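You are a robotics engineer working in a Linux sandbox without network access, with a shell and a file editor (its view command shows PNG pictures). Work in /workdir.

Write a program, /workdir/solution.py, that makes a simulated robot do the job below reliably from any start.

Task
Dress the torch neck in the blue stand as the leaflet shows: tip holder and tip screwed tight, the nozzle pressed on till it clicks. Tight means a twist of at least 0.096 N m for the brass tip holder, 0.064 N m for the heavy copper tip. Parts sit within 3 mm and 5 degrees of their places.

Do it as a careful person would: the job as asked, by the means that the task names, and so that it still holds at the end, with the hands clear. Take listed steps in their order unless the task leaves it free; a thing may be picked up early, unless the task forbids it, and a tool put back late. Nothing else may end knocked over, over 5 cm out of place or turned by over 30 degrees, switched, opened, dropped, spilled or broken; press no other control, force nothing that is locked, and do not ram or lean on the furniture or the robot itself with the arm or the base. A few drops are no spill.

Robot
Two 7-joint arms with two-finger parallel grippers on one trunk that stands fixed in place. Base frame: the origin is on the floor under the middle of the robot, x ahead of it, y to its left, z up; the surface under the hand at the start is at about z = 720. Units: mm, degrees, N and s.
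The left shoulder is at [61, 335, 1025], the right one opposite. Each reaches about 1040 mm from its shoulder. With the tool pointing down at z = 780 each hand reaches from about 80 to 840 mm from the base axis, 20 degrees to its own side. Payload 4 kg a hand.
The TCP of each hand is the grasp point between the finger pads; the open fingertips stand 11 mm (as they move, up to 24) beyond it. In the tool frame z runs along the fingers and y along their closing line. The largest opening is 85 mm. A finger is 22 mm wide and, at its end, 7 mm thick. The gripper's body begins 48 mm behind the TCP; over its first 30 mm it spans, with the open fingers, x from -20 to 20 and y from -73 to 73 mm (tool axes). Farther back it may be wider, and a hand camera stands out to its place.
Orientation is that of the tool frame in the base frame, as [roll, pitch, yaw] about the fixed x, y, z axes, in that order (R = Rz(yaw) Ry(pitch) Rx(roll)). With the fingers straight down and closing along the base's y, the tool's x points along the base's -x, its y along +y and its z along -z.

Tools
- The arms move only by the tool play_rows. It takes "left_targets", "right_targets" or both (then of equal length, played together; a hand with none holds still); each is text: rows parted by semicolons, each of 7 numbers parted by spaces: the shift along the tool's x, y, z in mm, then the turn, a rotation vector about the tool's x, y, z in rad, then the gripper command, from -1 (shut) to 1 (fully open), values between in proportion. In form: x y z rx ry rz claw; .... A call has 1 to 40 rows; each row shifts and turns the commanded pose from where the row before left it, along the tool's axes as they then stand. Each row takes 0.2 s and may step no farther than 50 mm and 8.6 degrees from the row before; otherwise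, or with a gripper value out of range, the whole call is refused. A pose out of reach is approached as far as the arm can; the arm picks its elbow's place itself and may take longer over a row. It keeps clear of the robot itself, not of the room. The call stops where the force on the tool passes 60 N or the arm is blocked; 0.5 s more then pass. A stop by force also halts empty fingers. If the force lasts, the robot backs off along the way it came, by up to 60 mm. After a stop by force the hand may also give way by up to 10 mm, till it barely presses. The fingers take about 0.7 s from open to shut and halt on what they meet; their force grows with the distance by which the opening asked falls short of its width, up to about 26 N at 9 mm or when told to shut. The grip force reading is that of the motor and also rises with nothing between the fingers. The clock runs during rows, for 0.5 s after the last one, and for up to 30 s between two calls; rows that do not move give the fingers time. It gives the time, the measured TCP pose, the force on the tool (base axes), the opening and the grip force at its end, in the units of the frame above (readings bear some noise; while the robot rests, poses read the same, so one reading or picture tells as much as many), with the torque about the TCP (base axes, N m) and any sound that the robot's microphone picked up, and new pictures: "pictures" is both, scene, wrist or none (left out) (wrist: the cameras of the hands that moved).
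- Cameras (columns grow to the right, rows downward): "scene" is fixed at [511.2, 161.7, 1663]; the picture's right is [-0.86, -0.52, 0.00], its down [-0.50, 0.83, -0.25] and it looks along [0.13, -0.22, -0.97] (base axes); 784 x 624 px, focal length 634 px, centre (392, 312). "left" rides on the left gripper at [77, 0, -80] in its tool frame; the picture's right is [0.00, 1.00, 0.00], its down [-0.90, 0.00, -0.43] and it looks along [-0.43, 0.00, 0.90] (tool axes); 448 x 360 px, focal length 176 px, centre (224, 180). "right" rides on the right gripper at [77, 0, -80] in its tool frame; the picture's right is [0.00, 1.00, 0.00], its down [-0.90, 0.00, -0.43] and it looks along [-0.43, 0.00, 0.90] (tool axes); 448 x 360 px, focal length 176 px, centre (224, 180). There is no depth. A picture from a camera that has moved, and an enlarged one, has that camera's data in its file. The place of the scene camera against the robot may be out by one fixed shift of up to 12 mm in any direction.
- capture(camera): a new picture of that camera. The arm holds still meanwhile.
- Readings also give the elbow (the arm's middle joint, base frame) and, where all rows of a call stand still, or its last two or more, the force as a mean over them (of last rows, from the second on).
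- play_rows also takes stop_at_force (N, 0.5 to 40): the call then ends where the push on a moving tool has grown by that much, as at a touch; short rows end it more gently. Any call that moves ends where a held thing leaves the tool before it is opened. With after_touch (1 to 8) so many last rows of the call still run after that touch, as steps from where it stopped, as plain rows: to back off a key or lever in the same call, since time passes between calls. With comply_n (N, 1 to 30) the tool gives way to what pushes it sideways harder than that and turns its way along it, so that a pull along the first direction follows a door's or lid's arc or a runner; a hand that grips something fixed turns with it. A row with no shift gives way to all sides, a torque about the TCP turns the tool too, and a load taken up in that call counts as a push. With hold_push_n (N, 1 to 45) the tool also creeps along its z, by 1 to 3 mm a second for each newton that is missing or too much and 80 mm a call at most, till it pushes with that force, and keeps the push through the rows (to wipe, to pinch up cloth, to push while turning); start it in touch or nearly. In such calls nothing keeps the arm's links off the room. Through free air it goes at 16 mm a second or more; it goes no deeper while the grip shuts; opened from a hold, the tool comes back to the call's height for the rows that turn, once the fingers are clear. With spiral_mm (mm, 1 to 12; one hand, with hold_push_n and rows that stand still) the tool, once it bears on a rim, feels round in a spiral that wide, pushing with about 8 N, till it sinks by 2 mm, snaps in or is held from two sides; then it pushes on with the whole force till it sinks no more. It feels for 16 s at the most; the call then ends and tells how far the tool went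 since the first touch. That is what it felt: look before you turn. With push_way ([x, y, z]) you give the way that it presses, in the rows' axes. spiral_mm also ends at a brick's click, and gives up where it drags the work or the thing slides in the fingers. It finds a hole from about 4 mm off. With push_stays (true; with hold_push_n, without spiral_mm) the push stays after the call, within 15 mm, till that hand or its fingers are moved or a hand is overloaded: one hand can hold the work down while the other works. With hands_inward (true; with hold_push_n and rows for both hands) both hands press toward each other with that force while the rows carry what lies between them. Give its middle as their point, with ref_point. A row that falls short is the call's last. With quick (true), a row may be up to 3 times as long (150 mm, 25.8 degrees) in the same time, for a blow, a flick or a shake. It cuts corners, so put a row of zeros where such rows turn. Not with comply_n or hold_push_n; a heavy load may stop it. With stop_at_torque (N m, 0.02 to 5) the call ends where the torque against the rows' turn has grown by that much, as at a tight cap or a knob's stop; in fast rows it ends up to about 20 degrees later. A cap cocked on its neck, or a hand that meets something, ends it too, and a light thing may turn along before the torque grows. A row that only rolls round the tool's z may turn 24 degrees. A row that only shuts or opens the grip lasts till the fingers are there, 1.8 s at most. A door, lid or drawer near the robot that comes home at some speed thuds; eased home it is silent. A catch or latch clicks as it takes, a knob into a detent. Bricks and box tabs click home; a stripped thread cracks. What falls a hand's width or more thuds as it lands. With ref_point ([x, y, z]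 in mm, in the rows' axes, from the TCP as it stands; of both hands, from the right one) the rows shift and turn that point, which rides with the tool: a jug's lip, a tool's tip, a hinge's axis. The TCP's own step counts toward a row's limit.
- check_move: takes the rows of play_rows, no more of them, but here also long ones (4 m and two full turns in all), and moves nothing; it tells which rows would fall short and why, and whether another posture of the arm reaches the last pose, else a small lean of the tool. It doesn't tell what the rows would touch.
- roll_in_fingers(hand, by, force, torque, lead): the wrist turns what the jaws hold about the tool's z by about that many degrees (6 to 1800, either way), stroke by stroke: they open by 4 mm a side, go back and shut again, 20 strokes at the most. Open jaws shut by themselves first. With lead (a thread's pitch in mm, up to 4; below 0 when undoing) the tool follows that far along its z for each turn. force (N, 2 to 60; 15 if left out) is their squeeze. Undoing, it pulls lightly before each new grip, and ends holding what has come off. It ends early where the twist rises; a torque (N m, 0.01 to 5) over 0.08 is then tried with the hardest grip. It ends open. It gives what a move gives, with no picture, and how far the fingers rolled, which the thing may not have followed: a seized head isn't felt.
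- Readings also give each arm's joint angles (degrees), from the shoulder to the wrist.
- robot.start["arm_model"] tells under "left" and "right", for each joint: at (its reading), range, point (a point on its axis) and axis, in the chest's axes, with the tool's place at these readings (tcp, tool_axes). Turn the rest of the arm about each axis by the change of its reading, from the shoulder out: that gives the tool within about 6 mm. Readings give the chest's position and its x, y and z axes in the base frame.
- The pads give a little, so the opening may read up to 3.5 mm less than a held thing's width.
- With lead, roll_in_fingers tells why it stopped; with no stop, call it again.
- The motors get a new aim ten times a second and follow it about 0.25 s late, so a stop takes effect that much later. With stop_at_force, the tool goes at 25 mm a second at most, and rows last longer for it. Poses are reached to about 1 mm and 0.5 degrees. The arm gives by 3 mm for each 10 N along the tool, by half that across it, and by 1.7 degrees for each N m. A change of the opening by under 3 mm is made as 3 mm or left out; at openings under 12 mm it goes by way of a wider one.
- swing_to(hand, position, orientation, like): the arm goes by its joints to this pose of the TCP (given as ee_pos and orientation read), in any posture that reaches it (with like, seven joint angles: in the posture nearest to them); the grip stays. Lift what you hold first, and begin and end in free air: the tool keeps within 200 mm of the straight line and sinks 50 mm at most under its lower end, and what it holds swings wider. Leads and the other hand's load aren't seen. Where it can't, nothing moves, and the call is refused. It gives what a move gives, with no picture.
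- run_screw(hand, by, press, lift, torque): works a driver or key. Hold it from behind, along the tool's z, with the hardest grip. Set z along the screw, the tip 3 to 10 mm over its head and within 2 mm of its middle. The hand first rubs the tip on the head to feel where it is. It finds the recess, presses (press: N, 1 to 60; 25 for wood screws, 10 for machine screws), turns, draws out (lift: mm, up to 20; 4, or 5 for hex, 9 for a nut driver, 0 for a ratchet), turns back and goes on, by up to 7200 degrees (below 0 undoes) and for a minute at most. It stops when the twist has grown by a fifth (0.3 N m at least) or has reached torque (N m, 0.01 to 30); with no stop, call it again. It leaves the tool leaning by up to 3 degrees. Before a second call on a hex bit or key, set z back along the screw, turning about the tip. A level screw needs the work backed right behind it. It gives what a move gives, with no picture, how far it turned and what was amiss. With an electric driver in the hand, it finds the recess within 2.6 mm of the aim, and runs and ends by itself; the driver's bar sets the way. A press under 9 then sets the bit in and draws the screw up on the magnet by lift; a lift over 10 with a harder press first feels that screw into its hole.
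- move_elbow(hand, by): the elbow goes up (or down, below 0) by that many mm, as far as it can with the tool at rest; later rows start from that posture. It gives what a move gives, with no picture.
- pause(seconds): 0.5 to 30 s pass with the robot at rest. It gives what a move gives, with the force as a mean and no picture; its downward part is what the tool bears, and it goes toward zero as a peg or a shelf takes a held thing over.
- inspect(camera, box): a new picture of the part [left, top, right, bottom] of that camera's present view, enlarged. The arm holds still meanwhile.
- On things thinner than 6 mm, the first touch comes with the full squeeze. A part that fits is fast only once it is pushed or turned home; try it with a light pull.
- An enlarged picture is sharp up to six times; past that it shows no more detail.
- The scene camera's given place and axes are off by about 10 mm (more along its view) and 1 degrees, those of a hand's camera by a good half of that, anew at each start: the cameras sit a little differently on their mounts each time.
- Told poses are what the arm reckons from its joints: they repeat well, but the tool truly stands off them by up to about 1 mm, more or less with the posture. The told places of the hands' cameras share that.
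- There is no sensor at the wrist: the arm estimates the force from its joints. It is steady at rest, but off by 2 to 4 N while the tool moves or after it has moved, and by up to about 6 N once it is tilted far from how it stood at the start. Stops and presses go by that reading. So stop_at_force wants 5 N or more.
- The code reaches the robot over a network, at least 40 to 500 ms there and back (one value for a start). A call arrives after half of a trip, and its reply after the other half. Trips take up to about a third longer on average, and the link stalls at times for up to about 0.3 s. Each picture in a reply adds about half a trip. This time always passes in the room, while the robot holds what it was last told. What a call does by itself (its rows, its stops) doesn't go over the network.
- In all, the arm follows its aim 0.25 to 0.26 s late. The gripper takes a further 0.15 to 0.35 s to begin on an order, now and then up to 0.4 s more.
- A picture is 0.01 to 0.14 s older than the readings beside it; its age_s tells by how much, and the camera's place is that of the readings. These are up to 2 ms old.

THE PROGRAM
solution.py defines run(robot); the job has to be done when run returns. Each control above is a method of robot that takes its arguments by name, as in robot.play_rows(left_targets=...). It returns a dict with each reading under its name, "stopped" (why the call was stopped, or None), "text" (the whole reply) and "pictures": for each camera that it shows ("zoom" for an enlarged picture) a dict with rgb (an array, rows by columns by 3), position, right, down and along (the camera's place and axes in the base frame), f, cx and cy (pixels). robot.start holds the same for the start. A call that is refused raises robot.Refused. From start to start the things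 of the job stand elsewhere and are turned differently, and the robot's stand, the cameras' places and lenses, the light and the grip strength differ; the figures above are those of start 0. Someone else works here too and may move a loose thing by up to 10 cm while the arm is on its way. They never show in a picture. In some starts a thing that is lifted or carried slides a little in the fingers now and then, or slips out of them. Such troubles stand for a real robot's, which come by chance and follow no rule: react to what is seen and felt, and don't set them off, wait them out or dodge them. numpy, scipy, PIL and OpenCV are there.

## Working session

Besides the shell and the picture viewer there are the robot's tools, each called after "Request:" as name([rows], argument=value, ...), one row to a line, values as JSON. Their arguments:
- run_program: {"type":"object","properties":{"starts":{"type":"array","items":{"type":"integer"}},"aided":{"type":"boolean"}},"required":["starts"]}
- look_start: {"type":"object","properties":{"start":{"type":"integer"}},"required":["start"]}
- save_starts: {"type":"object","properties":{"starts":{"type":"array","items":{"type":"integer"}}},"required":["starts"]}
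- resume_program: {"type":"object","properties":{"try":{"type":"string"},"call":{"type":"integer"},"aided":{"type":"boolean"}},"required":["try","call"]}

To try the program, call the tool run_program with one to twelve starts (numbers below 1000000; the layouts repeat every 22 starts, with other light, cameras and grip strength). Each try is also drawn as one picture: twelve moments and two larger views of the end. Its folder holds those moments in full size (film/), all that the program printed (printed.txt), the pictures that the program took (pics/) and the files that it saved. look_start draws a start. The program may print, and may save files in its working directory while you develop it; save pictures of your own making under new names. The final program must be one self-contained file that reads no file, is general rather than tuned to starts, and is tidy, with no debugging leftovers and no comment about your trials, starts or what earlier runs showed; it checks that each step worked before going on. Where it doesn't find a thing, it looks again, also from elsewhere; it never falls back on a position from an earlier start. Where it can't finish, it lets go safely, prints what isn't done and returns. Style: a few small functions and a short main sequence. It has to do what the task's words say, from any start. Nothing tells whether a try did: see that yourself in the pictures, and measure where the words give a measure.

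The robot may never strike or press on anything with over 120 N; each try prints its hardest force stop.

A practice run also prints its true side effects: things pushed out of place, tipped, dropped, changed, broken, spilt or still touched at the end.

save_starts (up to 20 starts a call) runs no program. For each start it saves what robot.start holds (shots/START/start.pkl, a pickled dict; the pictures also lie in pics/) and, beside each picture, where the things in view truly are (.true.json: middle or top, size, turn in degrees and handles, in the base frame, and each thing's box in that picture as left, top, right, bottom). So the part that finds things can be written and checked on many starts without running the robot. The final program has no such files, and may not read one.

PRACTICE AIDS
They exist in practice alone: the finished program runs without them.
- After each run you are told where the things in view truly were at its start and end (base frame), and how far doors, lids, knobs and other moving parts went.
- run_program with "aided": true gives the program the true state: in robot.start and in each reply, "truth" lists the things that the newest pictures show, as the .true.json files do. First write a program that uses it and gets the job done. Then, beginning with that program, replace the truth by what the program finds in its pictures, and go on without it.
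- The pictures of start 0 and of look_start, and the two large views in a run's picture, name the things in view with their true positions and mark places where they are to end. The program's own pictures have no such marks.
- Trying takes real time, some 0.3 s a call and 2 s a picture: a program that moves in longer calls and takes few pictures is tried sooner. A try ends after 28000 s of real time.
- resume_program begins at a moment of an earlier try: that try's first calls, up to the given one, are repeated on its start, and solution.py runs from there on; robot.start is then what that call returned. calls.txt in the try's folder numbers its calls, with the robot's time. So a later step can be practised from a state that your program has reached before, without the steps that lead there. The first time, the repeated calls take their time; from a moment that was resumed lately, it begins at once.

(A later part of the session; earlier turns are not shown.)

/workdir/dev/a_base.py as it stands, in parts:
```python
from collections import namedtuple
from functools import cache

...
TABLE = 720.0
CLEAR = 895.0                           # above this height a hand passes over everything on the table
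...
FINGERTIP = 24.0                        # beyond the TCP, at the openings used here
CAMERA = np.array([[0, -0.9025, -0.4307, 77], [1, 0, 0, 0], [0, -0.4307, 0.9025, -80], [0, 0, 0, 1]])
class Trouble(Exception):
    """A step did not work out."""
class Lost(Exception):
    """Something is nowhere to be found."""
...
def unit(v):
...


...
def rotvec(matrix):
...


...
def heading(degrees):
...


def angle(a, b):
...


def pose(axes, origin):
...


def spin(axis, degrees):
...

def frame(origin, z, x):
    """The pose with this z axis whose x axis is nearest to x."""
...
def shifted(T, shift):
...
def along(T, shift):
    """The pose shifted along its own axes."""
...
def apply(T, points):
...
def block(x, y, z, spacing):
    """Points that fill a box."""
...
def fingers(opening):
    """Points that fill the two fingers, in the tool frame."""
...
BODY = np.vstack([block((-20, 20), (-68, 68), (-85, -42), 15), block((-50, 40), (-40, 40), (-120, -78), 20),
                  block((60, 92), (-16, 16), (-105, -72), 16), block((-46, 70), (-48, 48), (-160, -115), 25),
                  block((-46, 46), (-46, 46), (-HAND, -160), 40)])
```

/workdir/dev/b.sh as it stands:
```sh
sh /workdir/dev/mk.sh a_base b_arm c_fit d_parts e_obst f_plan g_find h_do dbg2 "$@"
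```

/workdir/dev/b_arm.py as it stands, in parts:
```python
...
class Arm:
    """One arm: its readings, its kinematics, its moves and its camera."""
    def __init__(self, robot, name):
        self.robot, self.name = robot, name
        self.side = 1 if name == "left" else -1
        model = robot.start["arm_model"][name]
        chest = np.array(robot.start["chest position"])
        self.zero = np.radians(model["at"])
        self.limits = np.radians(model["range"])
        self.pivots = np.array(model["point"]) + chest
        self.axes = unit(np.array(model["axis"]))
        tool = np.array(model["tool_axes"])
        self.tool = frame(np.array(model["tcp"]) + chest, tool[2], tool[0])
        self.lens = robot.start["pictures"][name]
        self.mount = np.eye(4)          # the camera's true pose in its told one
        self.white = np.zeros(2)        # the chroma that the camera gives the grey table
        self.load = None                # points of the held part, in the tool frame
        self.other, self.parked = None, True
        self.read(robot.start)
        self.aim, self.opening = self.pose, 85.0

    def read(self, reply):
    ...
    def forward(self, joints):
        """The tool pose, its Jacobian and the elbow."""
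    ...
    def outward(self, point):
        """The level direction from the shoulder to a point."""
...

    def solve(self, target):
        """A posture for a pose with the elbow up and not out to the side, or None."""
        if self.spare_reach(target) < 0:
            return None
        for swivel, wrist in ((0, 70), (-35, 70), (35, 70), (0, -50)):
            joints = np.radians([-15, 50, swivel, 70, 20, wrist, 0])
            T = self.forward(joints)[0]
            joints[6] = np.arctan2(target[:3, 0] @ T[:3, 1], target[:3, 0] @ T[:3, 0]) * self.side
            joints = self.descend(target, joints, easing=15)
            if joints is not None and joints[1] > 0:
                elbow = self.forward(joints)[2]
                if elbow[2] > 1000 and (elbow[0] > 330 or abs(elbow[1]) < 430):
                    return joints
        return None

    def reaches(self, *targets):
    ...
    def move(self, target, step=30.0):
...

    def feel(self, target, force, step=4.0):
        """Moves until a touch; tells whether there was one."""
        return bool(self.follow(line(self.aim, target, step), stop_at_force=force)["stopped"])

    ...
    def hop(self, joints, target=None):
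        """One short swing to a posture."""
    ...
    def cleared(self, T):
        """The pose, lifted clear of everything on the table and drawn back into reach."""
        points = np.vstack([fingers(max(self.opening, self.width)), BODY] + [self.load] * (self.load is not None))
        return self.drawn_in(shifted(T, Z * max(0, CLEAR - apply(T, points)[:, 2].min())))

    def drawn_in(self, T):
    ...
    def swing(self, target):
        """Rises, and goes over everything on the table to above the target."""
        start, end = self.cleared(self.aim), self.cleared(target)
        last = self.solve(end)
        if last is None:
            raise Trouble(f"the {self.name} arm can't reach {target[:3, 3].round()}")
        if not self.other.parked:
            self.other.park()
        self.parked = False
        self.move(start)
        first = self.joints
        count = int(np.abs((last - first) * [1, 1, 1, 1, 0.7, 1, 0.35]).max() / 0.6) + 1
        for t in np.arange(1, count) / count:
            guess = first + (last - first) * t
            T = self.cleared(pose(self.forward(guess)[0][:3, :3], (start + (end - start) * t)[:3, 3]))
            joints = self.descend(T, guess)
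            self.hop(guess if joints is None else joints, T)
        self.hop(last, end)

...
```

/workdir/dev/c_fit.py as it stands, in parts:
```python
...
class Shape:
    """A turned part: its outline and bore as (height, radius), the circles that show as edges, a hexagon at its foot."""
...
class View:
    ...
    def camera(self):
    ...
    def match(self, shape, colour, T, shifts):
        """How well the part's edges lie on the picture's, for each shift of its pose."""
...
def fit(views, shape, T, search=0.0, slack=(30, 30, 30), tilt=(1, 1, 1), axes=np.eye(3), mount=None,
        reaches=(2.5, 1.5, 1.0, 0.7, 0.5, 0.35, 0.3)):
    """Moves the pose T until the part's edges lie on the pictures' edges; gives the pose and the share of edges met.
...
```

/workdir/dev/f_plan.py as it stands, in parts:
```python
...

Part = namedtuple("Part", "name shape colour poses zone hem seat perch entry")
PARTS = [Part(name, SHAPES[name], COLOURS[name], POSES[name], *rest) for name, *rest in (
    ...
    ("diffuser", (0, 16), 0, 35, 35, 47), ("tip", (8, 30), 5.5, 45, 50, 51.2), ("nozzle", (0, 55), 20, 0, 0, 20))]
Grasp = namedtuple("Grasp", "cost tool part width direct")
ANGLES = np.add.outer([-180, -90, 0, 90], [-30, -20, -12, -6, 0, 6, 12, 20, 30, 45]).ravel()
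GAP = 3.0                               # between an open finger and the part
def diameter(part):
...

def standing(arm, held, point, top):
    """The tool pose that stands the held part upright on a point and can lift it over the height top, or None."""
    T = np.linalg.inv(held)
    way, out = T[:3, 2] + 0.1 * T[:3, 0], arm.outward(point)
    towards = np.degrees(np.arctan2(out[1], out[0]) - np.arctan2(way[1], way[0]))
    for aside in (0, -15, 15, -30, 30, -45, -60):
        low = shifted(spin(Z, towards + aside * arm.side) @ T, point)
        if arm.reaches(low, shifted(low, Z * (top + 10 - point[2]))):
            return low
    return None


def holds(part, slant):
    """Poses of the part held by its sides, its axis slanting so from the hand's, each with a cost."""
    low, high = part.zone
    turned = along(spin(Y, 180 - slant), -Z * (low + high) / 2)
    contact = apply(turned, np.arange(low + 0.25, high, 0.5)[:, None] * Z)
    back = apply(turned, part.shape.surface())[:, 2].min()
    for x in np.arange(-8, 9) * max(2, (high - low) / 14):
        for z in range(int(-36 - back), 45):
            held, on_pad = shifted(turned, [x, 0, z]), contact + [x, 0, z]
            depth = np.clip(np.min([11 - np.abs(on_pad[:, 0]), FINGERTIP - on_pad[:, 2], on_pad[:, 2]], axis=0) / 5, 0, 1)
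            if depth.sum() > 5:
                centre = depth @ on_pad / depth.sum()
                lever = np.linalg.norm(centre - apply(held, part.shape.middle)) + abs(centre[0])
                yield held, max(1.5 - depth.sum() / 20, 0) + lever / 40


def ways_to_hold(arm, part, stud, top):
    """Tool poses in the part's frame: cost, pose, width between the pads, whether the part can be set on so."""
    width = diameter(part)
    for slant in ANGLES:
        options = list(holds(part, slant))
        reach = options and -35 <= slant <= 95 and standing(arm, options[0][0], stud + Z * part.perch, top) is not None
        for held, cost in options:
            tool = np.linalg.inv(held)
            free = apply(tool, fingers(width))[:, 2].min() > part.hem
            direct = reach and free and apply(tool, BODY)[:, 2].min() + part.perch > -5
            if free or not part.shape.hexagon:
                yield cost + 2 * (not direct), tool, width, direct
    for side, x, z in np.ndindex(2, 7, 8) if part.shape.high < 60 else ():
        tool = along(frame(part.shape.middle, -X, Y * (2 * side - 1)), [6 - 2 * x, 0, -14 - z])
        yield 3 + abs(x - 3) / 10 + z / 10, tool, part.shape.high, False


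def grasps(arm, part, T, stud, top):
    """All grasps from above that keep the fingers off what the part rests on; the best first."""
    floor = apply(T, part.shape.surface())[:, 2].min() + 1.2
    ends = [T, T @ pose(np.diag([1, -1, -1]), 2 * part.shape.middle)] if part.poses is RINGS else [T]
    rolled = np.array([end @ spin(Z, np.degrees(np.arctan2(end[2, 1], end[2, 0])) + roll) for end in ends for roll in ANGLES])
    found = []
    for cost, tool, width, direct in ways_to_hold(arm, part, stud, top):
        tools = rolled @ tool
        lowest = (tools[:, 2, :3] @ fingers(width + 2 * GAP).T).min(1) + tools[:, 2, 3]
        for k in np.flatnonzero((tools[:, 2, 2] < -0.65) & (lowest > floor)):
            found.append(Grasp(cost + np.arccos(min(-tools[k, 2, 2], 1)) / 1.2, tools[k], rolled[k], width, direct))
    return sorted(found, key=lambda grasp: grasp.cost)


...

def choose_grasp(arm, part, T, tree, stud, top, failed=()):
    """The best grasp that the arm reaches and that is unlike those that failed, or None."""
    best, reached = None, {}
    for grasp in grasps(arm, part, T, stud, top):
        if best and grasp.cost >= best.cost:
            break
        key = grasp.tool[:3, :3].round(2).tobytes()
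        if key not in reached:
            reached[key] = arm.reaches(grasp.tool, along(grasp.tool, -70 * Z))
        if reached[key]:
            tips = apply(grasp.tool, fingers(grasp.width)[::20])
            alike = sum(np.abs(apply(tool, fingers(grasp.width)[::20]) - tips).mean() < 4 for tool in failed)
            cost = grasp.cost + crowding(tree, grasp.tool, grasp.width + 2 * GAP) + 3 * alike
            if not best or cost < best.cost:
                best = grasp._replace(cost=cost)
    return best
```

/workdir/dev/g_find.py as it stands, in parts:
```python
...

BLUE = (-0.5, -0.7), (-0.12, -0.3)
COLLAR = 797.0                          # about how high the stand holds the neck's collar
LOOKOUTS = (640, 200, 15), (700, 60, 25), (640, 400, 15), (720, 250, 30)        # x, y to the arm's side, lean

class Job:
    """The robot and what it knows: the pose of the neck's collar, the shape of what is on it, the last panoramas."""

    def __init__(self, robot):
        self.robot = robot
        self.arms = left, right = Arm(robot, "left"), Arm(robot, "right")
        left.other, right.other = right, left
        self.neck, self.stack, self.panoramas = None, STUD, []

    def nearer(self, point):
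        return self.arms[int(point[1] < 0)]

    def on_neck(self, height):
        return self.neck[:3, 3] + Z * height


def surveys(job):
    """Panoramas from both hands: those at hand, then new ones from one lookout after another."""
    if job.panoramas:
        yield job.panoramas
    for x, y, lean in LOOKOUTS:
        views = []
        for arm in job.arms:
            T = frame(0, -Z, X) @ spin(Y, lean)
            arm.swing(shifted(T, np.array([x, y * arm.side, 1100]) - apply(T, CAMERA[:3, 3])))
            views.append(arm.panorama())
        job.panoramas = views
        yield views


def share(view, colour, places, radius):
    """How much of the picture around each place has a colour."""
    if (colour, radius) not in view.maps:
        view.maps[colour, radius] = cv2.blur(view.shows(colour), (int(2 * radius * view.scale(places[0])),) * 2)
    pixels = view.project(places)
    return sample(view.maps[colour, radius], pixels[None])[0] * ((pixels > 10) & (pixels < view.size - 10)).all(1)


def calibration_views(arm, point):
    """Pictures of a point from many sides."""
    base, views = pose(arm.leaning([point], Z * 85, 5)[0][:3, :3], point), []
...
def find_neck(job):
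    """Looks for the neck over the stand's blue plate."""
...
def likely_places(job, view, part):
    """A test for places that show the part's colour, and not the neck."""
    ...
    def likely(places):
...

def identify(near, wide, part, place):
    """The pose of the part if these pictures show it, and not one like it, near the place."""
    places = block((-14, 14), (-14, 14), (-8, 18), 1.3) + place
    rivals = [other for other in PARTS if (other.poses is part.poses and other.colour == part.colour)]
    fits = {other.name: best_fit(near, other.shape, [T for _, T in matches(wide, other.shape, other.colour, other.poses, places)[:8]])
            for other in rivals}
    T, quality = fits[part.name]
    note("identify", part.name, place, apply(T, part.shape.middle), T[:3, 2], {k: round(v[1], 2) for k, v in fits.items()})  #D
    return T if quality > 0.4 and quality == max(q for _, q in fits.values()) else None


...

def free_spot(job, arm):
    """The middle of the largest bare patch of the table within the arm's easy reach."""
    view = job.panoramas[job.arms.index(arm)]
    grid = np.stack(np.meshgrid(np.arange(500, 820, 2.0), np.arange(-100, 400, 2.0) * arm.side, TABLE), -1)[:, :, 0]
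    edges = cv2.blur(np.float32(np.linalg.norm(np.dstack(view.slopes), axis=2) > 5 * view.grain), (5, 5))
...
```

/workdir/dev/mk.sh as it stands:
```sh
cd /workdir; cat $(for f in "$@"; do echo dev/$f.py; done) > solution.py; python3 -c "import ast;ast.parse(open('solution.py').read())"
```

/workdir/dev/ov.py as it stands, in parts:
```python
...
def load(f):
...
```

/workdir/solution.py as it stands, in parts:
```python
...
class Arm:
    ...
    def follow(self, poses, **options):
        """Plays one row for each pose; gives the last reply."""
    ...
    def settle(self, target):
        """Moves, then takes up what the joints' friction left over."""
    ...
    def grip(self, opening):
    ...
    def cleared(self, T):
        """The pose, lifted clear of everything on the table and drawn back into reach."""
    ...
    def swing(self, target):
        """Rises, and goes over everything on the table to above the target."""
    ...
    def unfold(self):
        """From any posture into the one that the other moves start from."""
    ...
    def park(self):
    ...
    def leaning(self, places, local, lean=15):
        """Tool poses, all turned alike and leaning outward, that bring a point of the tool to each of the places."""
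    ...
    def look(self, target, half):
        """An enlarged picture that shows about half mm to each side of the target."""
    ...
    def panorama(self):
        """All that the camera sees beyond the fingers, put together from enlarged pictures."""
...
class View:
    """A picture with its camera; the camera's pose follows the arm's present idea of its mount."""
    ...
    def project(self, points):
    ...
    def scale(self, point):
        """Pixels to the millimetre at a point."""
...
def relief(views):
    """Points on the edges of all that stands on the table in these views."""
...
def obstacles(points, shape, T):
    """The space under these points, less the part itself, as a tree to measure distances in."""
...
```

```bash
cd /workdir/dev; mkdir -p old25; cp ?_*.py dbg2.py old25/
python3 - <<'E'
import re
def sub(f,a,b,n=1):
    s=open(f).read();assert s.count(a)>=1,(f,a);open(f,'w').write(s.replace(a,b) if n==0 else s.replace(a,b,n))
# arm
sub('b_arm.py','''        self.load = None                # points of the held part, in the tool frame
''','''        self.load = None                # points of the held part, in the tool frame
        self.taken = None               # the tool pose in which it was picked up
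        self.clear = CLEAR
''')
sub('b_arm.py','''    def solve(self, target):
        """A posture for a pose with the elbow up and not out to the side, or None."""
''','''    def is_easy(self, joints):
        """Whether a posture has the wrist unflipped and the elbow up and not out to the side."""
        if joints is None:
            return False
        x, y, z = self.forward(joints)[2]
        return joints[1] > 0 and abs(joints[4]) < 2 and z > 1000 and (x > 330 or abs(y) < 430)

    def solve(self, target):
        """An easy posture for a pose, or None."""
''')
sub('b_arm.py','''            if joints is not None and joints[1] > 0:
                elbow = self.forward(joints)[2]
                if elbow[2] > 1000 and (elbow[0] > 330 or abs(elbow[1]) < 430):
                    return joints
''','''            if self.is_easy(joints):
                return joints
''')
sub('b_arm.py','CLEAR - apply(T, points)','self.clear - apply(T, points)')
sub('b_arm.py','''            self.hop(guess if joints is None else joints, T)
''','''            self.hop(joints if self.is_easy(joints) else guess, T)
''')
sub('b_arm.py','''    def feel(self''','''    def move_over(self, target, step=15.0):
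        """Rises to the target's height first, if it is higher."""
        self.move(shifted(self.aim, Z * max(0, target[2, 3] - self.aim[2, 3])))
        self.move(target, step)

    def feel(self''')
E
cat > d_parts.py <<'E'


# ---------------------------------------------------------------- the parts

class Part(NamedTuple):
    """A part of the torch. Heights on the part count from its foot, heights on the neck from the collar."""
    name: str
    shape: Shape
    colour: tuple                       # bounds of its chroma
    poses: list                         # the ways in which it can stand, lie or lean
    zone: tuple                         # the heights between which it can be gripped
    hem: float                          # the fingers stay above this height, to set it on
    entry: float                        # once it is this low on the neck, it has found its way
    perch: float                        # where it rests when let go of
    seat: float                         # where it sits in the end
    thread: tuple = None                # the fingertips' height for turning it, the lead, the twist to stop at


def ring(radius, height, bore, chamfer):
    inside = [(0, bore + chamfer), (chamfer, bore), (height - chamfer, bore), (height, bore + chamfer)]
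    outside = [(0, radius), (height, radius)]
    return Shape(outside, outside + inside, inside)


def resting(tilts, step, around=360):
    """Orientations with the axis at these tilts from upright, for headings a step apart."""
    return [spin(Z, h) @ spin(X, t) for t in tilts for h in range(0, around, step if t % 180 else 360)]


def piled(stack, shape, height):
    """The shape of the stack with one more part on it."""
    outline = shape.outline + [height, 0]
    levels = np.unique(np.r_[stack.outline[:, 0], outline[:, 0], outline[[0, -1], 0] + [-0.01, 0.01], stack.high + 0.01])
    radii = np.maximum(*(np.interp(levels, *one.T, left=0, right=0) for one in (stack.outline, outline)))
    return Shape(np.column_stack([levels, radii])[radii > 0], stack.rims + [(z + height, r) for z, r in shape.rims])


ANY, GREY, BLUE = ((-9, -9), (9, 9)), ((-0.1, -0.1), (0.1, 0.1)), ((-0.5, -0.7), (-0.12, -0.3))
RED, BRASS, COPPER = ((0.35, -0.1), (1, 0.17)), ((0.03, 0.4), (0.34, 0.8)), ((0.3, 0.2), (0.7, 0.55))
RINGS = resting([0, 25], 60) + resting([50], 20) + resting([90], 15, 180)
STUD = Shape([(-6, 13.5), (0, 13.5), (0.01, 7), (22, 7), (23.4, 4.95), (29, 4.95), (31.6, 4)],
             [(0, 13.5), (0, 7), (29, 4.95), (31.6, 4)])
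HOLDER = Shape([(0, 8.5), (12, 8.5), (12.01, 6.2), (30, 6.2)],
               [(0, 4.6), (12.01, 6.2), (20, 6.2), (30, 6.1), (29.5, 3.9)], [(0, 4.6), (29.4, 3.9), (30, 4.9)], 12)
TIP = Shape([(0, 2.6), (3, 3.6), (8, 3.6), (8.01, 5.85), (30, 5.85), (38, 3.2)], [(0, 2.6), (8.01, 5.85), (38, 3.2)])
NOZZLE = Shape([(0, 13.45), (55, 13.45), (83.7, 10.2)],
               [(0, 13.45), (0, 9.8), (12.6, 13.45), (83.7, 10.2), (83.7, 7.7)], [(0, 9.8), (55, 9.8), (83.7, 7.7)])
PARTS = [
    Part("insulator", ring(10.05, 11.8, 7.2, 1.1), RED, RINGS, (0, 11.8), 0, 20, 0, 0),
    Part("spring", ring(9.55, 9.8, 7.3, 0.9), GREY, RINGS, (0, 9.8), 0, 24, 12, 12),
    Part("holder", HOLDER, BRASS, resting([0, 65, 96, 118], 10), (13, 30), 13, 30.2, 29, 23, (25.5, 1.5, 0.15)),
    Part("diffuser", ring(9.6, 16, 6.7, 0.5), GREY, RINGS, (0, 16), 0, 47, 35, 35),
    Part("tip", TIP, COPPER, resting([72, 90, 108], 8), (8, 30), 5.5, 51.2, 50, 45, (57, 1.25, 0.12)),
    Part("nozzle", NOZZLE, GREY, resting([0, 90], 5) + resting([79, 101], 12), (0, 55), 20, 44, 0, 0),
]


# ---------------------------------------------------------------- searching pictures

def matches(views, shape, colour, poses, places):
    """For each orientation the best of the places, with its score; the best first."""
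    middle, found = places.mean(0), []
    for T in poses:
        T = shifted(T, middle - apply(T, shape.middle))
        scores = np.mean([view.match(shape, colour, T, places - middle) for view in views], axis=0)
        found.append((scores.max(), shifted(T, places[scores.argmax()] - middle)))
    return sorted(found, key=lambda item: -item[0])


def best_of(fits):
    return max(fits, key=lambda found: found[1])


def best_fit(views, shape, guesses):
    """The best fit from these poses, and then from small changes to it."""
    best = best_of(fit(views, shape, T) for T in guesses)
    middle = apply(best[0], shape.middle)
    for change in [spin(axis, by) for axis in (X, Y) for by in (-7, 7)] + [spin(Z, by) for by in (-20, 20)]:
        for rise in (-2, 2):
            T = best[0] @ change
            best = best_of([best, fit(views, shape, shifted(T, middle + rise * Z - apply(T, shape.middle)))])
    return best


def candidates(view, shape, colour, poses, height, likely):
    """The places at a height, among the likely ones, where a panorama shows something like this shape, with scores."""
    found, square = [], block((-40, 40), (-40, 40), (0, 0), 1.2)[::2]
    for x in range(520, 960, 80):
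        for y in view.camera[1, 3] + np.arange(-320, 321, 80):
            places = square + [x, y, height]
            places = places[likely(places)]
            if len(places):
                found += matches([view], shape, colour, poses, places)
    distinct = []
    for score, T in sorted(found, key=lambda item: -item[0])[:3000]:
        place = apply(T, shape.middle)
        if all(np.linalg.norm(place - other) > 20 for _, other in distinct):
            distinct.append((score, place))
    return distinct[:6]
E
sed -i 's/^from collections import namedtuple$/from collections import namedtuple/; s/^from functools import cache$/from functools import cache\nfrom typing import NamedTuple/' a_base.py
python3 - <<'E'
def sub(f,a,b,n=1):
    s=open(f).read();assert s.count(a)>=1,(f,a);open(f,'w').write(s.replace(a,b) if n==0 else s.replace(a,b,n))
s=open('f_plan.py').read()
a=s.index('Part = namedtuple');b=s.index('Grasp = namedtuple')
open('f_plan.py','w').write(s[:a]+s[b:])
s=open('f_plan.py').read()
a=s.index('def standing');b=s.index('def holds')
open('f_plan.py','w').write(s[:a]+'''def stations(arm, tool, rise):
    """Two poses to look from, to either side of a tool pose at the neck; rise would lift the hand over the neck."""
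    back = shifted(along(tool, -60 * Z), Z * (20 if tool[2, 2] > -0.6 else rise))
    return [arm.drawn_in(along(back, side * Y)) for side in (70, -70)]


def standing(arm, held, point, rise):
    """The tool pose that stands the held part upright on a point and can lift it by rise, or None."""
    T = np.linalg.inv(held)
    way, out = T[:3, 2] + 0.1 * T[:3, 0], arm.outward(point)
    towards = np.degrees(np.arctan2(out[1], out[0]) - np.arctan2(way[1], way[0]))
    for aside in (0, -15, 15, -30, 30, -45, -60):
        low = shifted(spin(Z, towards + aside * arm.side) @ T, point)
        sides = stations(arm, low, rise)
        if arm.reaches(low, *sides, shifted(low, rise * Z), arm.drawn_in(shifted(sides[0], 100 * Z))):
            return low
    return None


'''+s[b:])
sub('f_plan.py','''            depth = np.clip(np.min([11 - np.abs(on_pad[:, 0]), FINGERTIP - on_pad[:, 2], on_pad[:, 2]], axis=0) / 5, 0, 1)
            if depth.sum() > 5:''','''            inside = np.min([11 - np.abs(on_pad[:, 0]), FINGERTIP - 1 - on_pad[:, 2], on_pad[:, 2]], axis=0)
            depth = np.clip(inside / 4, 0, 1)
            if depth.sum() > 4:''')
sub('f_plan.py','max(1.5 - depth.sum() / 20, 0) + lever / 40','12 / depth.sum() + lever / 40')
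sub('f_plan.py','''def ways_to_hold(arm, part, stud, top):''','''def ways_to_hold(arm, part, point, rise):''')
sub('f_plan.py','standing(arm, options[0][0], stud + Z * part.perch, top) is not None','standing(arm, options[len(options) // 2][0], point, rise) is not None')
sub('f_plan.py','''            free = apply(tool, fingers(width))[:, 2].min() > part.hem
            direct = reach and free and apply(tool, BODY)[:, 2].min() + part.perch > -5
''','''            points = apply(tool, np.vstack([fingers(width), BODY]))
            free = points[np.hypot(*points.T[:2]) < 30, 2].min() > part.hem
            direct = reach and free and points[:, 2].min() + part.perch > -5
''')
sub('f_plan.py','def grasps(arm, part, T, stud, top)','def grasps(arm, part, T, point, rise)')
sub('f_plan.py','ways_to_hold(arm, part, stud, top):\n        tools','ways_to_hold(arm, part, point, rise):\n        tools')
sub('f_plan.py','def choose_grasp(arm, part, T, tree, stud, top, failed=())','def choose_grasp(arm, part, T, tree, point, rise, failed=())')
sub('f_plan.py','in grasps(arm, part, T, stud, top)','in grasps(arm, part, T, point, rise)')
sub('f_plan.py','+ 3 * alike','+ alike')
sub('f_plan.py','"cost tool part width direct"','"cost arm tool part width direct"')
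sub('f_plan.py','/ 1.2, tools[k], rolled[k]','/ 1.2, arm, tools[k], rolled[k]')
E
cat > /tmp/st.py <<'E'
import os;os.environ['OMP_NUM_THREADS']='1';os.environ['MODS']='a_base b_arm c_fit d_parts e_obst f_plan'
exec(open('/workdir/dev/off.py').read())
class RB: pass
rb=RB();rb.start=pickle.load(open('/workdir/shots/0/start.pkl','rb'))
arm=Arm(rb,'left')
for part,top in ((PARTS[2],32),(PARTS[5],83)):
  for slant in (90,70,45,0):
    o=list(holds(part,slant));held=o[len(o)//2][0]
    print(part.name,slant)
    for y in (160,80,0,-80,-160):
        row=[]
        for x in (580,620,660,700,740,780):
            p=np.array([x,y,797+part.perch]);T=standing(arm,held,p,top+20-part.perch)
            if T is None: row.append('   -  ');continue
            w=T[:3,2]+.1*T[:3,0];out=arm.outward(p);j=np.degrees(arm.solve(T))
            row.append(f'{np.degrees(np.arctan2(w[1],w[0])-np.arctan2(out[1],out[0])):4.0f}  ')
        print('  ',y,*row)
E
timeout 500 python3 /tmp/st.py
```

```text
holder 90
   160  -45     30    -30     -0      0      0  
   80  -45     30     15     -0      0     -0  
   0  -30     15      0     -0     -0     -0  
   -80    0      0      0      0      0     -0  
   -160    0      0      0      0      0      0  
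holder 70
   160  -45    -45    -30     -0      0      0  
   80  -45    -30     -0     -0      0     -0  
   0  -30     -0      0     -0     -0     -0  
   -80    0      0      0      0      0     -0  
   -160    0      0      0      0      0      0  
holder 45
   160    0     -0      0     -0      0      0  
   80   -0      0     -0      0      0      0  
   0   -0     -0      0     -0     -0     -0  
   -80    0      0      0      0      0     -0  
   -160    0      0      0      0      0      0  
holder 0
   160    0     -0      0     -0      -      -  
   80   -0      0     -0     -0      -      -  
   0   -0     -0      0      -      -      -  
   -80    0      0      -      -      -      -  
   -160    -      -      -      -      -      -  
nozzle 90
   160  -45     30    -30     -0      0      0  
   80   30    -30     15     -0      0     -0  
   0  -30    -30      0     -0     -0     -0  
   -80    0      0      0      0      0     -0  
   -160    0      0      0      0      0      0  
nozzle 70
   160  -45    -45    -30     -0      0      0  
   80  -45    -30     -0     -0      0     -0  
   0  -30     -0      0     -0     -0     -0  
   -80    0      0      0      0      0     -0  
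   -160    0      0      0      0      0      0  
nozzle 45
   160    0     -0      0     -0      0      0  
   80   -0      0     -0      0      0      0  
   0   -0     -0      0     -0     -0     -0  
   -80    0      0      0      0      0     -0  
   -160    0      0      0      0      0      0  
nozzle 0
   160    0    -15    -45      -      -      -  
   80   -0    -30      -      -      -      -  
   0  -45      -      -      -      -      -  
   -80    -      -      -      -      -      -  
   -160    -      -      -      -      -      -  
```

```bash
cd /workdir/dev
python3 - <<'E'
def sub(f,a,b,n=1):
    s=open(f).read();assert s.count(a)>=1,(f,a);open(f,'w').write(s.replace(a,b) if n==0 else s.replace(a,b,n))
sub('f_plan.py','''            if not best or cost < best.cost:
                best = grasp._replace(cost=cost)
''','''            if not best or cost < best.cost:
                if not grasp.direct or standing(arm, np.linalg.inv(grasp.tool) @ grasp.part, point, rise) is not None:
                    best = grasp._replace(cost=cost)
''')
sub('f_plan.py','''    best, reached = None, {}
''','''    best, reached, point = None, {}, point + 10 * arm.outward(point)
''')
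g='g_find.py'
sub(g,'BLUE = (-0.5, -0.7), (-0.12, -0.3)\n','')
s=open(g).read()
a=s.index('class Job');b=s.index('def share')
open(g,'w').write(s[:a]+'''class Job:
    """The robot and what it knows of the work."""

    def __init__(self, robot):
        self.arms = left, right = Arm(robot, "left"), Arm(robot, "right")
        left.other, right.other = right, left
        self.mishaps = Trouble, robot.Refused
        self.neck = None                # the pose of the neck's collar
        self.fitted = STUD              # the shape of the neck with the parts that are fast
        self.loose = None               # the part that is on the neck, but not fast yet
        self.seen = {}                  # where each part was seen last, off the neck
        self.panoramas, self.stale = [], True

    @property
    def stack(self):
        return piled(self.fitted, self.loose.shape, self.loose.perch) if self.loose else self.fitted

    def nearer(self, point):
        return self.arms[int(point[1] < 0)]

    def on_neck(self, height):
        return self.neck[:3, 3] + Z * height

    def rise(self, part):
        """How far over its perch a part is clear of the neck."""
        return self.fitted.high + 20 - part.perch


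def surveys(job):
    """Panoramas from both hands: those at hand, then new ones from one lookout after another."""
    if not job.stale:
        yield job.panoramas
    for x, y, lean in LOOKOUTS:
        views = []
        for arm in job.arms:
            T = frame(0, -Z, X) @ spin(Y, lean)
            arm.swing(shifted(T, np.array([x, y * arm.side, 1100]) - apply(T, CAMERA[:3, 3])))
            views.append(arm.panorama())
        job.panoramas, job.stale = views, False
        yield views


'''+s[b:])
s=open(g).read()
a=s.index('def identify');b=s.index('def free_spot')
open(g,'w').write(s[:a]+'''def identify(job, near, wide, part, place):
    """The part's pose near the place, and how well the pictures show it there; 0 if they show one like it."""
    places = block((-14, 14), (-14, 14), (-8, 18), 1.3) + place
    fits = {}
    for kind in PARTS:
        if kind.poses is part.poses and kind.colour == part.colour:
            guesses = [T for _, T in matches(wide, kind.shape, kind.colour, kind.poses, places)[:8]]
            fits[kind.name] = *best_fit(near, kind.shape, guesses), kind
    T, quality, kind = best_of(fits.values())
    note("identify", part.name, place, apply(T, kind.shape.middle), T[:3, 2], {k: round(v[1], 2) for k, v in fits.items()})  #D
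    if quality > 0.6:
        job.seen[kind.name] = apply(T, kind.shape.middle)
    return T, quality * (kind is part)


def examine(job, part, place, enough=0.55):
    """Looks at a place from five sides; gives the part's pose and the obstacles around it, or None."""
    arm, middle = job.nearer(place), np.array([min(place[0], 810) - 30, place[1], 1015])
    ring = arm.leaning([middle + 80 * heading(72 * k + 27) for k in range(5)], CAMERA[:3, 3])
    arm.swing(ring[0])
    near, wide = [], []
    for T in ring:
        arm.move(arm.cleared(T))
        near.append(arm.look(place, part.shape.high / 2 + 25))
        wide.append(arm.look(place, 110))
    keep("examine", part.name, near + wide, place)  #D
    T, quality = identify(job, near, wide, part, place)
    if quality < enough:
        return None
    job.seen[part.name] = apply(T, part.shape.middle)
    return T, obstacles(relief(wide), part.shape, T)


def find_part(job, part):
    """The part's pose and the obstacles around it; first where it was seen last, then all over the table."""
    if part.name in job.seen:
        found = examine(job, part, job.seen.pop(part.name), 0.48)
        if found:
            return found
        job.stale = True
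    tried = list(job.seen.values())

    def promise(item):
        score, place = item
        return score - 0.12 * (not 510 < place[0] < 850) - 0.25 * sum(np.hypot(*(place - other)[:2]) < 25 for other in tried)

    for count, views in enumerate(surveys(job)):
        places = [item for view in views
                  for item in candidates(view, part.shape, part.colour, part.poses, TABLE + 10, likely_places(job, view, part))]
        note("candidates", part.name, [(round(float(s), 2), *p[:2].round().tolist()) for s, p in sorted(places, key=promise)[::-1][:5]])  #D
        for _ in places[:4]:
            best = max(places, key=promise)
            if promise(best) < 0.36 - 0.05 * count:
                break
            tried.append(best[1])
            found = examine(job, part, best[1], max(0.58 - 0.06 * count, 0.45))
            if found:
                return found
    raise Lost(f"the {part.name} was not found")


'''+s[b:])
sub(g,'ring = arm.leaning','poses = arm.leaning');sub(g,'arm.swing(ring[0])','arm.swing(poses[0])');sub(g,'for T in ring:','for T in poses:')
E
cat > h_do.py <<'E'


# ---------------------------------------------------------------- picking up and laying down

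def picture(arm, shape, T):
    return arm.look(apply(T, shape.middle), (shape.high - shape.low) / 2 + 18)


def pick_up(part, grasp):
    """Takes a last look, grips the part and lifts it; gives its pose in the tool frame."""
    arm, shape, T = grasp.arm, part.shape, grasp.part
    arm.swing(along(grasp.tool, [-70, 0, -100]))
    arm.grip(grasp.width + 2 * GAP)
    views = [picture(arm, shape, T)]
    hover = shifted(along(grasp.tool, -25 * Z), 45 * Z)
    arm.move(arm.cleared(hover))
    arm.move(hover)
    views.append(picture(arm, shape, T))
    T, quality = fit(views, shape, T, 3, slack=(2, 2, 2), tilt=(0.05,) * 3)
    shift = apply(T, shape.middle) - apply(grasp.part, shape.middle)
    note("hover", part.name, quality, shift)  #D
    if quality < 0.45:
        keep("hover", part.name, views, T)  #D
        raise Trouble(f"the {part.name} is no longer where it was seen")
    tool = shifted(grasp.tool, shift)
    if not arm.feel(along(tool, -25 * Z), 9, 5):
        arm.settle(along(tool, -25 * Z))
        if not arm.feel(tool, 7, 1.5):
            arm.settle(tool)
    note("down", part.name, arm.pose[:3, 3] - tool[:3, 3], arm.force, arm.width)  #D
    if np.linalg.norm(arm.pose[:3, 3] - tool[:3, 3]) > 2:
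        raise Trouble(f"the fingers met something beside the {part.name}")
    views.append(picture(arm, shape, T))
    T, quality = fit(views, shape, T, slack=(1, 1, 1), tilt=(0.05,) * 3)
    keep("pick", part.name, views, T)  #D
    arm.grip(0)
    note("gripped", part.name, quality, arm.width, grasp.width, apply(np.linalg.inv(arm.pose) @ T, shape.middle))  #D
    if not -4 < arm.width - grasp.width < 2:
        arm.grip(grasp.width + 2 * GAP)
        raise Trouble(f"the fingers missed the {part.name}")
    held = np.linalg.inv(arm.pose) @ T
    arm.load, arm.taken = apply(held, shape.surface()), tool
    arm.move(shifted(arm.aim, 30 * Z), 6)
    return held


def in_hand(arm, part, held):
    """The held part's pose in the tool frame as the camera shows it now: between the pads it can slide and tilt."""
    shape = part.shape
    middle = apply(held, shape.middle) * [1, 0, 1]
    held = along(frame(middle, held[:3, 2] * [1, 0, 1], held[:3, 0]), -shape.middle)
    view, before = picture(arm, shape, arm.pose @ held), arm.pose @ held
    limits = dict(tilt=(0.01, 0.2, 0.01), axes=arm.pose[:3, :3])
    guesses = [(arm.pose @ shifted(spin(Y, by), middle) @ shifted(held, -middle), 8) for by in (0, -12, 12)]
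    T, quality = best_of(fit([view], shape, T, search, (3, 0.2, 3), **limits) for T, search in [(before, 0)] + guesses)
    slid = np.linalg.norm(view.project(T[:3, 3]) - view.project(before[:3, 3])) / view.scale(T[:3, 3])
    loose = apply(np.linalg.inv(arm.pose) @ T, shape.middle) - middle  #D
    if slid < 1:
        T, _ = fit([view], shape, before, slack=(0.3 + slid, 0.2, 0.3 + slid), **limits)
    note("in hand", part.name, quality, slid, loose, apply(np.linalg.inv(arm.pose) @ T, shape.middle) - middle, angle(T[:3, 2], before[:3, 2]), arm.width)  #D
    keep("inhand", part.name, [view], T)  #D
    if quality < 0.25:
        raise Trouble(f"the {part.name} has shifted in the fingers")
    held = np.linalg.inv(arm.pose) @ T
    arm.load = apply(held, shape.surface())
    return held


def lay_down(job, arm):
    """Lays what the hand holds on a bare patch of the table, the hand leaning as it did to take it; gives the place."""
    spot = free_spot(job, arm)
    for by in (0, 30, -30, 60, -60, 120, -120, 180):
        T = spin(Z, by) @ pose(arm.taken[:3, :3], 0)
        points = apply(T, np.vstack([arm.load, fingers(arm.width)]))
        T = shifted(T, spot - np.r_[apply(T, arm.load).mean(0)[:2], points[:, 2].min()])
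        if arm.reaches(T, shifted(T, 70 * Z), arm.cleared(T)):
            break
    arm.swing(T)
    if not arm.feel(shifted(T, 10 * Z), 9, 8):
        arm.feel(shifted(T, -5 * Z), 5, 1)
    note("laid", spot, arm.pose[2, 3] - T[2, 3])  #D
    arm.grip(arm.width + 2 * GAP + 3)
    arm.move(along(arm.aim, -25 * Z), 5)
    return spot + 8 * Z


def roll_clear(arm, part, T, tree):
    """Rolls a lying part away from what it lies against, under the shut fingertips; gives its new place."""
    middle, across = apply(T, part.shape.middle), unit(np.cross(T[:3, 2], Z))
    away = max(across, -across, key=lambda way: tree.query(middle + 22 * way + 3 * Z)[0])
    surface = apply(T, part.shape.surface())
    crest = surface[surface[:, 2] > surface[:, 2].max() - 0.6].mean(0)
    tools = [along(frame(crest - 3 * away, slope * arm.outward(middle) - Z, way), -FINGERTIP * Z)
             for slope in (0, 0.15, 0.3, 0.6) for way in (away, -away)]
    tool = next((tool for tool in tools if arm.reaches(tool, shifted(tool, 70 * Z))), tools[-1])
    arm.swing(tool)
    arm.grip(0)
    if arm.feel(shifted(tool, 10 * Z), 9, 6) or not arm.feel(shifted(tool, -8 * Z), 5, 1):
        raise Trouble(f"the fingers could not get at the {part.name}")
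    note("rolling", arm.pose[2, 3] - tool[2, 3], arm.force)  #D
    arm.feel(shifted(arm.aim, 22 * away - Z), 12, 1)
    arm.move(shifted(arm.aim, 15 * Z), 2)
    return middle + 11 * away


def let_go(job, part):
    """Lays down the part if a hand still holds it, or else opens the fingers and draws them back."""
    for arm in job.arms:
        if arm.load is not None:
            job.seen[part.name] = lay_down(job, arm)
        elif arm.cleared(arm.aim)[2, 3] > arm.aim[2, 3] + 1:
            arm.grip(max(arm.opening, arm.width + 6))
            arm.move(along(arm.aim, -30 * Z), 8)


# ---------------------------------------------------------------- work on the neck

def side_views(job, arm, poses):
    """A picture of the neck from each of the poses."""
    arm.swing(poses[0])
    views = []
    for T in poses:
        arm.move(T)
        views.append(picture(arm, job.stack, job.neck))
    return views


def aim_at_neck(job, arm, poses):
    """Measures the neck anew, with the arm standing much as it will for the work."""
    views = side_views(job, arm, poses)
    T, quality = fit(views, job.stack, job.neck, 5, slack=(3, 3, 1), tilt=(0.001,) * 3)
    note("neck", arm.name, T[:3, 3], quality)  #D
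    keep("neck", "", views, T)  #D
    job.neck = pose(np.eye(3), T[:3, 3]) if quality > 0.3 else None
    if job.neck is None:
        job.stale = True
        raise Trouble("the neck is not where it was")


def upright(job, arm, part, held):
    """The tool pose that stands the held part on its perch."""
    tool = standing(arm, held, job.on_neck(part.perch), job.rise(part))
    if tool is None or apply(tool, BODY)[:, 2].min() < job.on_neck(-10)[2]:
        raise Trouble(f"the {part.name} has turned in the fingers")
    return tool


def set_on(job, arm, part, held):
    """Lowers the held part over or into what is on the neck, feeling for the way in, and lets go of it."""
    top, rise = job.fitted.high, job.rise(part)
    aim_at_neck(job, arm, stations(arm, upright(job, arm, part, held), rise))
    held = in_hand(arm, part, held)
    tool = upright(job, arm, part, held)
    arm.move_over(shifted(tool, rise * Z))
    across, height = tool[:3, 1], top + 1
    for ahead, aside in TRIALS:
        arm.settle(shifted(tool, ahead * np.cross(across, Z) + aside * across + Z * (height + 4 - part.perch)))
        goal = shifted(arm.aim, Z * (part.perch - height - 9))
        for _ in range(3):
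            before = arm.force  #D
            touched = arm.feel(goal, 5, 1.2)
            height = (arm.pose @ held)[2, 3] - job.neck[2, 3]
            note("lowered", part.name, ahead, aside, touched, height, (arm.pose @ held)[:2, 3] - job.neck[:2, 3], arm.force - before)  #D
            if height < top + 1.5:
                break
        if height < part.entry:
            arm.grip(diameter(part) + 10)
            job.loose = part
            arm.clear = arm.other.clear = max(CLEAR, job.on_neck(height + part.shape.high + 15)[2])
            arm.move(along(arm.aim, -50 * Z), 10)
            return
        arm.move(shifted(arm.aim, 5 * Z))
    raise Trouble(f"the {part.name} would not go on")


TRIALS = [(0, 0), (1, 0), (-1, 0), (0, 1), (0, -1), (0, 0), (2, 0), (-2, 0), (1.5, 1.3), (-1.5, -1.3), (1.5, -1.3), (-1.5, 1.3)]


def over_neck(job, arm, lean, degrees, height):
    """The tool over the neck, turned so far from outward, with its lowest fingertip at a height."""
    T = spin(Z, degrees) @ frame(0, -Z, arm.outward(job.on_neck(0))) @ spin(Y, lean)
    return shifted(T, job.on_neck(height) - np.r_[apply(T, 14 * Z)[:2], apply(T, fingers(14))[:, 2].min()])


def stance(job, height):
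    """The arm, the lean and the half stroke with which to work on the neck from above."""
    for lean, half in ((0, 90), (10, 60), (18, 60), (18, 30), (28, 30), (38, 30)):
        for arm in job.nearer(job.on_neck(0)), job.nearer(job.on_neck(0)).other:
            if arm.reaches(*(over_neck(job, arm, lean, turned, height + 25) for turned in (-half, 0, half))):
                return arm, lean, half
    raise Lost("the neck is out of reach")


def height_on_neck(job, arm, part):
    """How high the loose part sits on the neck, as the camera shows it."""
    shape, top = part.shape, job.fitted.high
    views = side_views(job, arm, stations(arm, over_neck(job, arm, 15, 0, job.stack.high), 10))
    starts = [shifted(job.neck @ spin(Z, by), Z * height) for height in np.arange(part.seat, top + 3, 3)
              for by in ((0, 20, 40) if shape.hexagon else (0,))]
    T, quality = best_of(fit(views, shape, T, slack=(1, 1, 3), tilt=(0.03,) * 3) for T in starts)
    note("sits", part.name, T[:3, 3] - job.neck[:3, 3], angle(T[:3, 2], Z), quality)  #D
    keep("sits", part.name, views, T)  #D
    if quality < 0.3:
        job.loose, job.stale = None, True
        raise Trouble(f"the {part.name} is not on the neck")
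    return T[2, 3] - job.neck[2, 3]


def screw_tight(job, part):
    """Turns the part stroke by stroke until the twist stops three strokes in a row; tells whether it did."""
    height, lead, torque = part.thread
    arm, lean, half = stance(job, height)
    opening = 2 * part.shape.outline[:, 1].max() + 11

    def tool(turned, rise=0):
        return over_neck(job, arm, lean, turned, height + rise + lead * turned / 360)

    aim_at_neck(job, arm, stations(arm, tool(0), 40))
    arm.grip(opening)
    arm.move_over(tool(0, 45))
    arm.settle(tool(0))
    start, now, total, stops = half, 0, 0, 0
    while stops < 3 and total < 2400:
        arm.follow([tool(turned) for turned in np.linspace(now, start, int(abs(start - now) / (8 if lean else 20)) + 2)[1:]])
        arm.settle(tool(start))
        arm.grip(0)
        t0, f0 = SPY.last[arm.name + "_ft_torque"][2], arm.force  #D
        if arm.width < 8:
            raise Trouble(f"the fingers missed the {part.name}")
        stroke = [tool(turned) for turned in np.arange(start - 4, -half - 1, -4)]
        stopped = arm.follow(stroke, stop_at_torque=torque)["stopped"]
        now = np.degrees(rotvec(arm.pose[:3, :3] @ tool(0)[:3, :3].T)[2])
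        total, stops = total + start - now, stops + 1 if stopped and start - now < 35 else 0
        strokes.append(f"{start - now:.0f}{'!' * bool(stopped)}/{SPY.last[arm.name + '_ft_torque'][2] - t0:.2f}/{arm.width:.1f}/{np.linalg.norm(f0[:2]):.0f}")  #D
        arm.grip(opening)
        start = now + 60 * max((half + 15 - now) // 60, 1) + 4 * bool(stopped)
    note("screwed", part.name, arm.name, lean, half, total, " ".join(strokes)); strokes.clear()  #D
    arm.follow([tool(turned) for turned in np.linspace(now, 0, 14)])
    arm.move(tool(0, 45), 10)
    return stops == 3


def press_home(job, part):
    """Presses on the nozzle's rim with the fingertips until it clicks; tells whether it did."""
    arm, lean, _ = stance(job, part.shape.high + 10)
    aim_at_neck(job, arm, stations(arm, over_neck(job, arm, lean, 0, part.shape.high), 30))
    tool = over_neck(job, arm, lean, 0, part.shape.high)
    tips = apply(tool, fingers(12))
    tool = shifted(tool, job.on_neck(part.shape.high) - tips[tips[:, 2] < tips[:, 2].min() + 0.3].mean(0))
    arm.grip(12)
    arm.move_over(shifted(tool, 40 * Z))
    arm.feel(shifted(tool, -3 * Z), 5, 1.5)
    before, clicked = arm.force[2], False
    for _ in range(40):
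        clicked |= "click" in arm.follow([shifted(arm.aim, -Z)])["text"]
        note("press", arm.pose[2, 3] - tool[2, 3], arm.force[2] - before, arm.force[:2], clicked)  #D
        if arm.force[2] - before > 35:
            break
    arm.move(shifted(tool, 40 * Z), 10)
    return clicked


# ---------------------------------------------------------------- the job

def fetch(job, part, failed):
    """Finds the part and sets it on the neck, or, if it lies badly for that, first brings it to lie better."""
    T, tree = find_part(job, part)
    grasps = []
    for arm in job.nearer(T[:3, 3]), job.nearer(T[:3, 3]).other:
        if all(grasp.cost > 3 for grasp in grasps):
            grasps += filter(None, [choose_grasp(arm, part, T, tree, job.on_neck(part.perch), job.rise(part), failed)])
    grasp = min(grasps, key=lambda grasp: grasp.cost, default=None)
    note("grasp", [(g.arm.name, round(float(g.cost), 2), bool(g.direct), round(angle(g.tool[:3, 2], -Z)), round(angle(g.tool[:3, 2], -g.part[:3, 2]))) for g in grasps])  #D
    if abs(T[2, 2]) < 0.5 and (not grasp or grasp.cost > 8):
        job.seen[part.name] = roll_clear(job.nearer(T[:3, 3]), part, T, tree)
        return
    if not grasp:
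        raise Trouble(f"the fingers can't get at the {part.name}")
    failed.append(grasp.tool)
    held = pick_up(part, grasp)
    failed.pop()
    if grasp.direct:
        set_on(job, grasp.arm, part, held)
    else:
        job.seen[part.name] = lay_down(job, grasp.arm)


def fasten(job, part):
    """Screws or presses the loose part home, and checks that it sits."""
    arm = next((arm for arm in job.arms if not arm.parked), job.arms[0])
    height = height_on_neck(job, arm, part)
    if height > part.perch + (25 if part.shape is NOZZLE else 2.5):
        job.loose, job.seen[part.name] = None, job.on_neck(height) + part.shape.middle
        raise Trouble(f"the {part.name} is stuck {height - part.perch:.0f} mm too high")
    if part.thread or part.shape is NOZZLE:
        done = screw_tight(job, part) if part.thread else press_home(job, part)
        arm = next(arm for arm in job.arms if not arm.parked)
        if height_on_neck(job, arm, part) > part.seat + 2.5 or not done:
            if part.shape is NOZZLE: raise Lost("probe")  #D
            raise Trouble(f"the {part.name} is not home yet")
    job.fitted, job.loose = piled(job.fitted, part.shape, part.seat), None


def fit_part(job, part):
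    """Brings a part to the neck and makes it fast; after a mishap it lets go, looks and tries again."""
    failed = []
    for _ in range(9):
        try:
            let_go(job, part)
            if job.neck is None:
                find_neck(job)
            if not job.loose:
                fetch(job, part, failed)
            if job.loose:
                return fasten(job, part)
        except job.mishaps as mishap:
            print(f"Trying again with the {part.name}: {mishap}")
            note("trouble", mishap, truth(part.name), tb())  #D
            if SPY.n > LIMIT: break  #D
    raise Lost(f"the {part.name} could not be fitted")


def run(robot):
    robot = spy(robot)  #D
    job, to_do = Job(robot), list(PARTS)
    restore(job, to_do)  #D
    try:
        for arm in job.arms:
            arm.unfold()
        while to_do:
            fit_part(job, to_do[0])
            note("DONE", to_do[0].name, truth(to_do[0].name)); store(job, to_do)  #D
            to_do.pop(0)
    except (Lost, *job.mishaps) as reason:
        print(f"Not done: {', '.join(part.name for part in to_do)}, as {reason}.")
        note(reason, tb())  #D
        with suppress(*job.mishaps):
            let_go(job, to_do[0])
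    for arm in job.arms:
        with suppress(*job.mishaps):
            arm.park()
E
sed -i 's/^from functools import cache$/from contextlib import suppress\nfrom functools import cache/' a_base.py
cat > dbg2.py <<'E'


import pickle, time, sys, traceback, os, glob
np.set_printoptions(precision=2, suppress=True, linewidth=200)
SPY = None; strokes = []; LOG = open("log.txt", "w", buffering=1); CALLS = open("trace.txt", "w", buffering=1); LIMIT = 900
class Spy:
    def __init__(s, robot):
        s.r=robot; s.start=robot.start; s.Refused=robot.Refused; s.n=0; s.truth={}; s.last=robot.start; s.state=None
        if 'arm_model' not in s.start:
            k=os.getcwd().split('start')[-1]
            f=min((f for f in glob.glob(f'/workdir/runs/*_start{k}/state*.pkl')),key=lambda f:(round(abs(pickle.load(open(f,'rb'))['time']-s.last['time']),1),-os.path.getmtime(f)))
            s.state=pickle.load(open(f,'rb'));s.n=s.state['n'];print('restored',f,s.state['time'],s.last['time'])
            s.start=s.state['start']
    def __getattr__(s,name):
        f=getattr(s.r,name)
        def g(**k):
            s.n+=1
            try: r=f(**k)
            except s.Refused as e:
                print(s.n,name,'REFUSED',e,str(k)[:300],file=CALLS);s.n-=1;raise
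            if 'time' in r: s.last=r
            h=k.get('hand') or ('left' if 'left_targets' in k else 'right' if 'right_targets' in k else None)
            if h: print(s.n,name,h,r['time'],r[h+'_ee_pos'],r[h+'_orientation'],'F',r[h+'_force'],'w',r[h+'_width'],'J',r[h+'_joint angles'],r[h+'_elbow'],r.get('stopped') or '',file=CALLS)
            for t in r.get('truth') or []: s.truth[t['name'].split()[-1]]=t
            for l in r['text'].split('\n'):
                if any(w in l for w in ('sound','click','thud','crack','heard')): note('HEARD',l[:200],{a:r[a] for a in r if 'sound' in a})
            if r.get('stopped') and not k.get('stop_at_force') and not k.get('stop_at_torque'): note('STOPPED',name,r['stopped'])
            return r
        return g
def spy(robot):
    global SPY
    SPY=Spy(robot);return SPY
def note(*a):
    print(f"[{SPY.n} {SPY.last.get('time',0):.0f}s]",*[round(float(v),2) if isinstance(v,(float,np.floating)) else v for v in a],file=LOG)
def truth(n):
    t=SPY.truth.get(n);return t and (t['centre'],t.get('tilt'))
def tb(): return ' '.join(f'{f.name}:{f.lineno}' for f in traceback.extract_tb(sys.exc_info()[2]))
def dump(v): return dict(rgb=np.uint8(np.clip(v.rgb,0,255)),position=v.told[:3,3],right=v.told[:3,0],along=v.told[:3,2],f=v.f,cx=v.centre[0]+.5,cy=v.centre[1]+.5,hand=v.arm.name,mount=v.arm.mount,white=v.arm.white,tool=v.arm.pose)
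def keep(tag,name,views,T):
    pickle.dump(dict(T=T,truth=SPY.truth.get(name),views=[dump(v) for v in views]),open(f'k{SPY.n:04d}_{tag}_{name}.pkl','wb'))
FIELDS=('mount','white','clear','parked','aim','opening')
def store(job,to_do):
    pickle.dump(dict(time=SPY.last['time'],n=SPY.n,start=SPY.start,done=7-len(to_do),neck=job.neck,seen=job.seen,stale=job.stale,pan=[dump(v) for v in job.panoramas],arms=[{k:getattr(a,k) for k in FIELDS} for a in job.arms]),open(f'state{SPY.n:04d}.pkl','wb'))
def restore(job,to_do):
    s=SPY.state
    if not s: return
    r=SPY.pause(seconds=.5)
    for a,d in zip(job.arms,s['arms']):
        a.read(r);a.__dict__.update(d);a.unfold=lambda:None
    job.neck,job.seen,job.stale=s['neck'],s['seen'],s['stale'];job.panoramas=[View(p,a) for p,a in zip(s['pan'],job.arms)]
    for _ in range(s['done']):
        p=to_do.pop(0);job.fitted=piled(job.fitted,p.shape,p.seat)
E
sh b.sh; cd ..; python3 -m pyflakes solution.py 2>&1 | head; wc -l solution.py
```

```text
python3.13: No module named pyflakes
1367 solution.py
```

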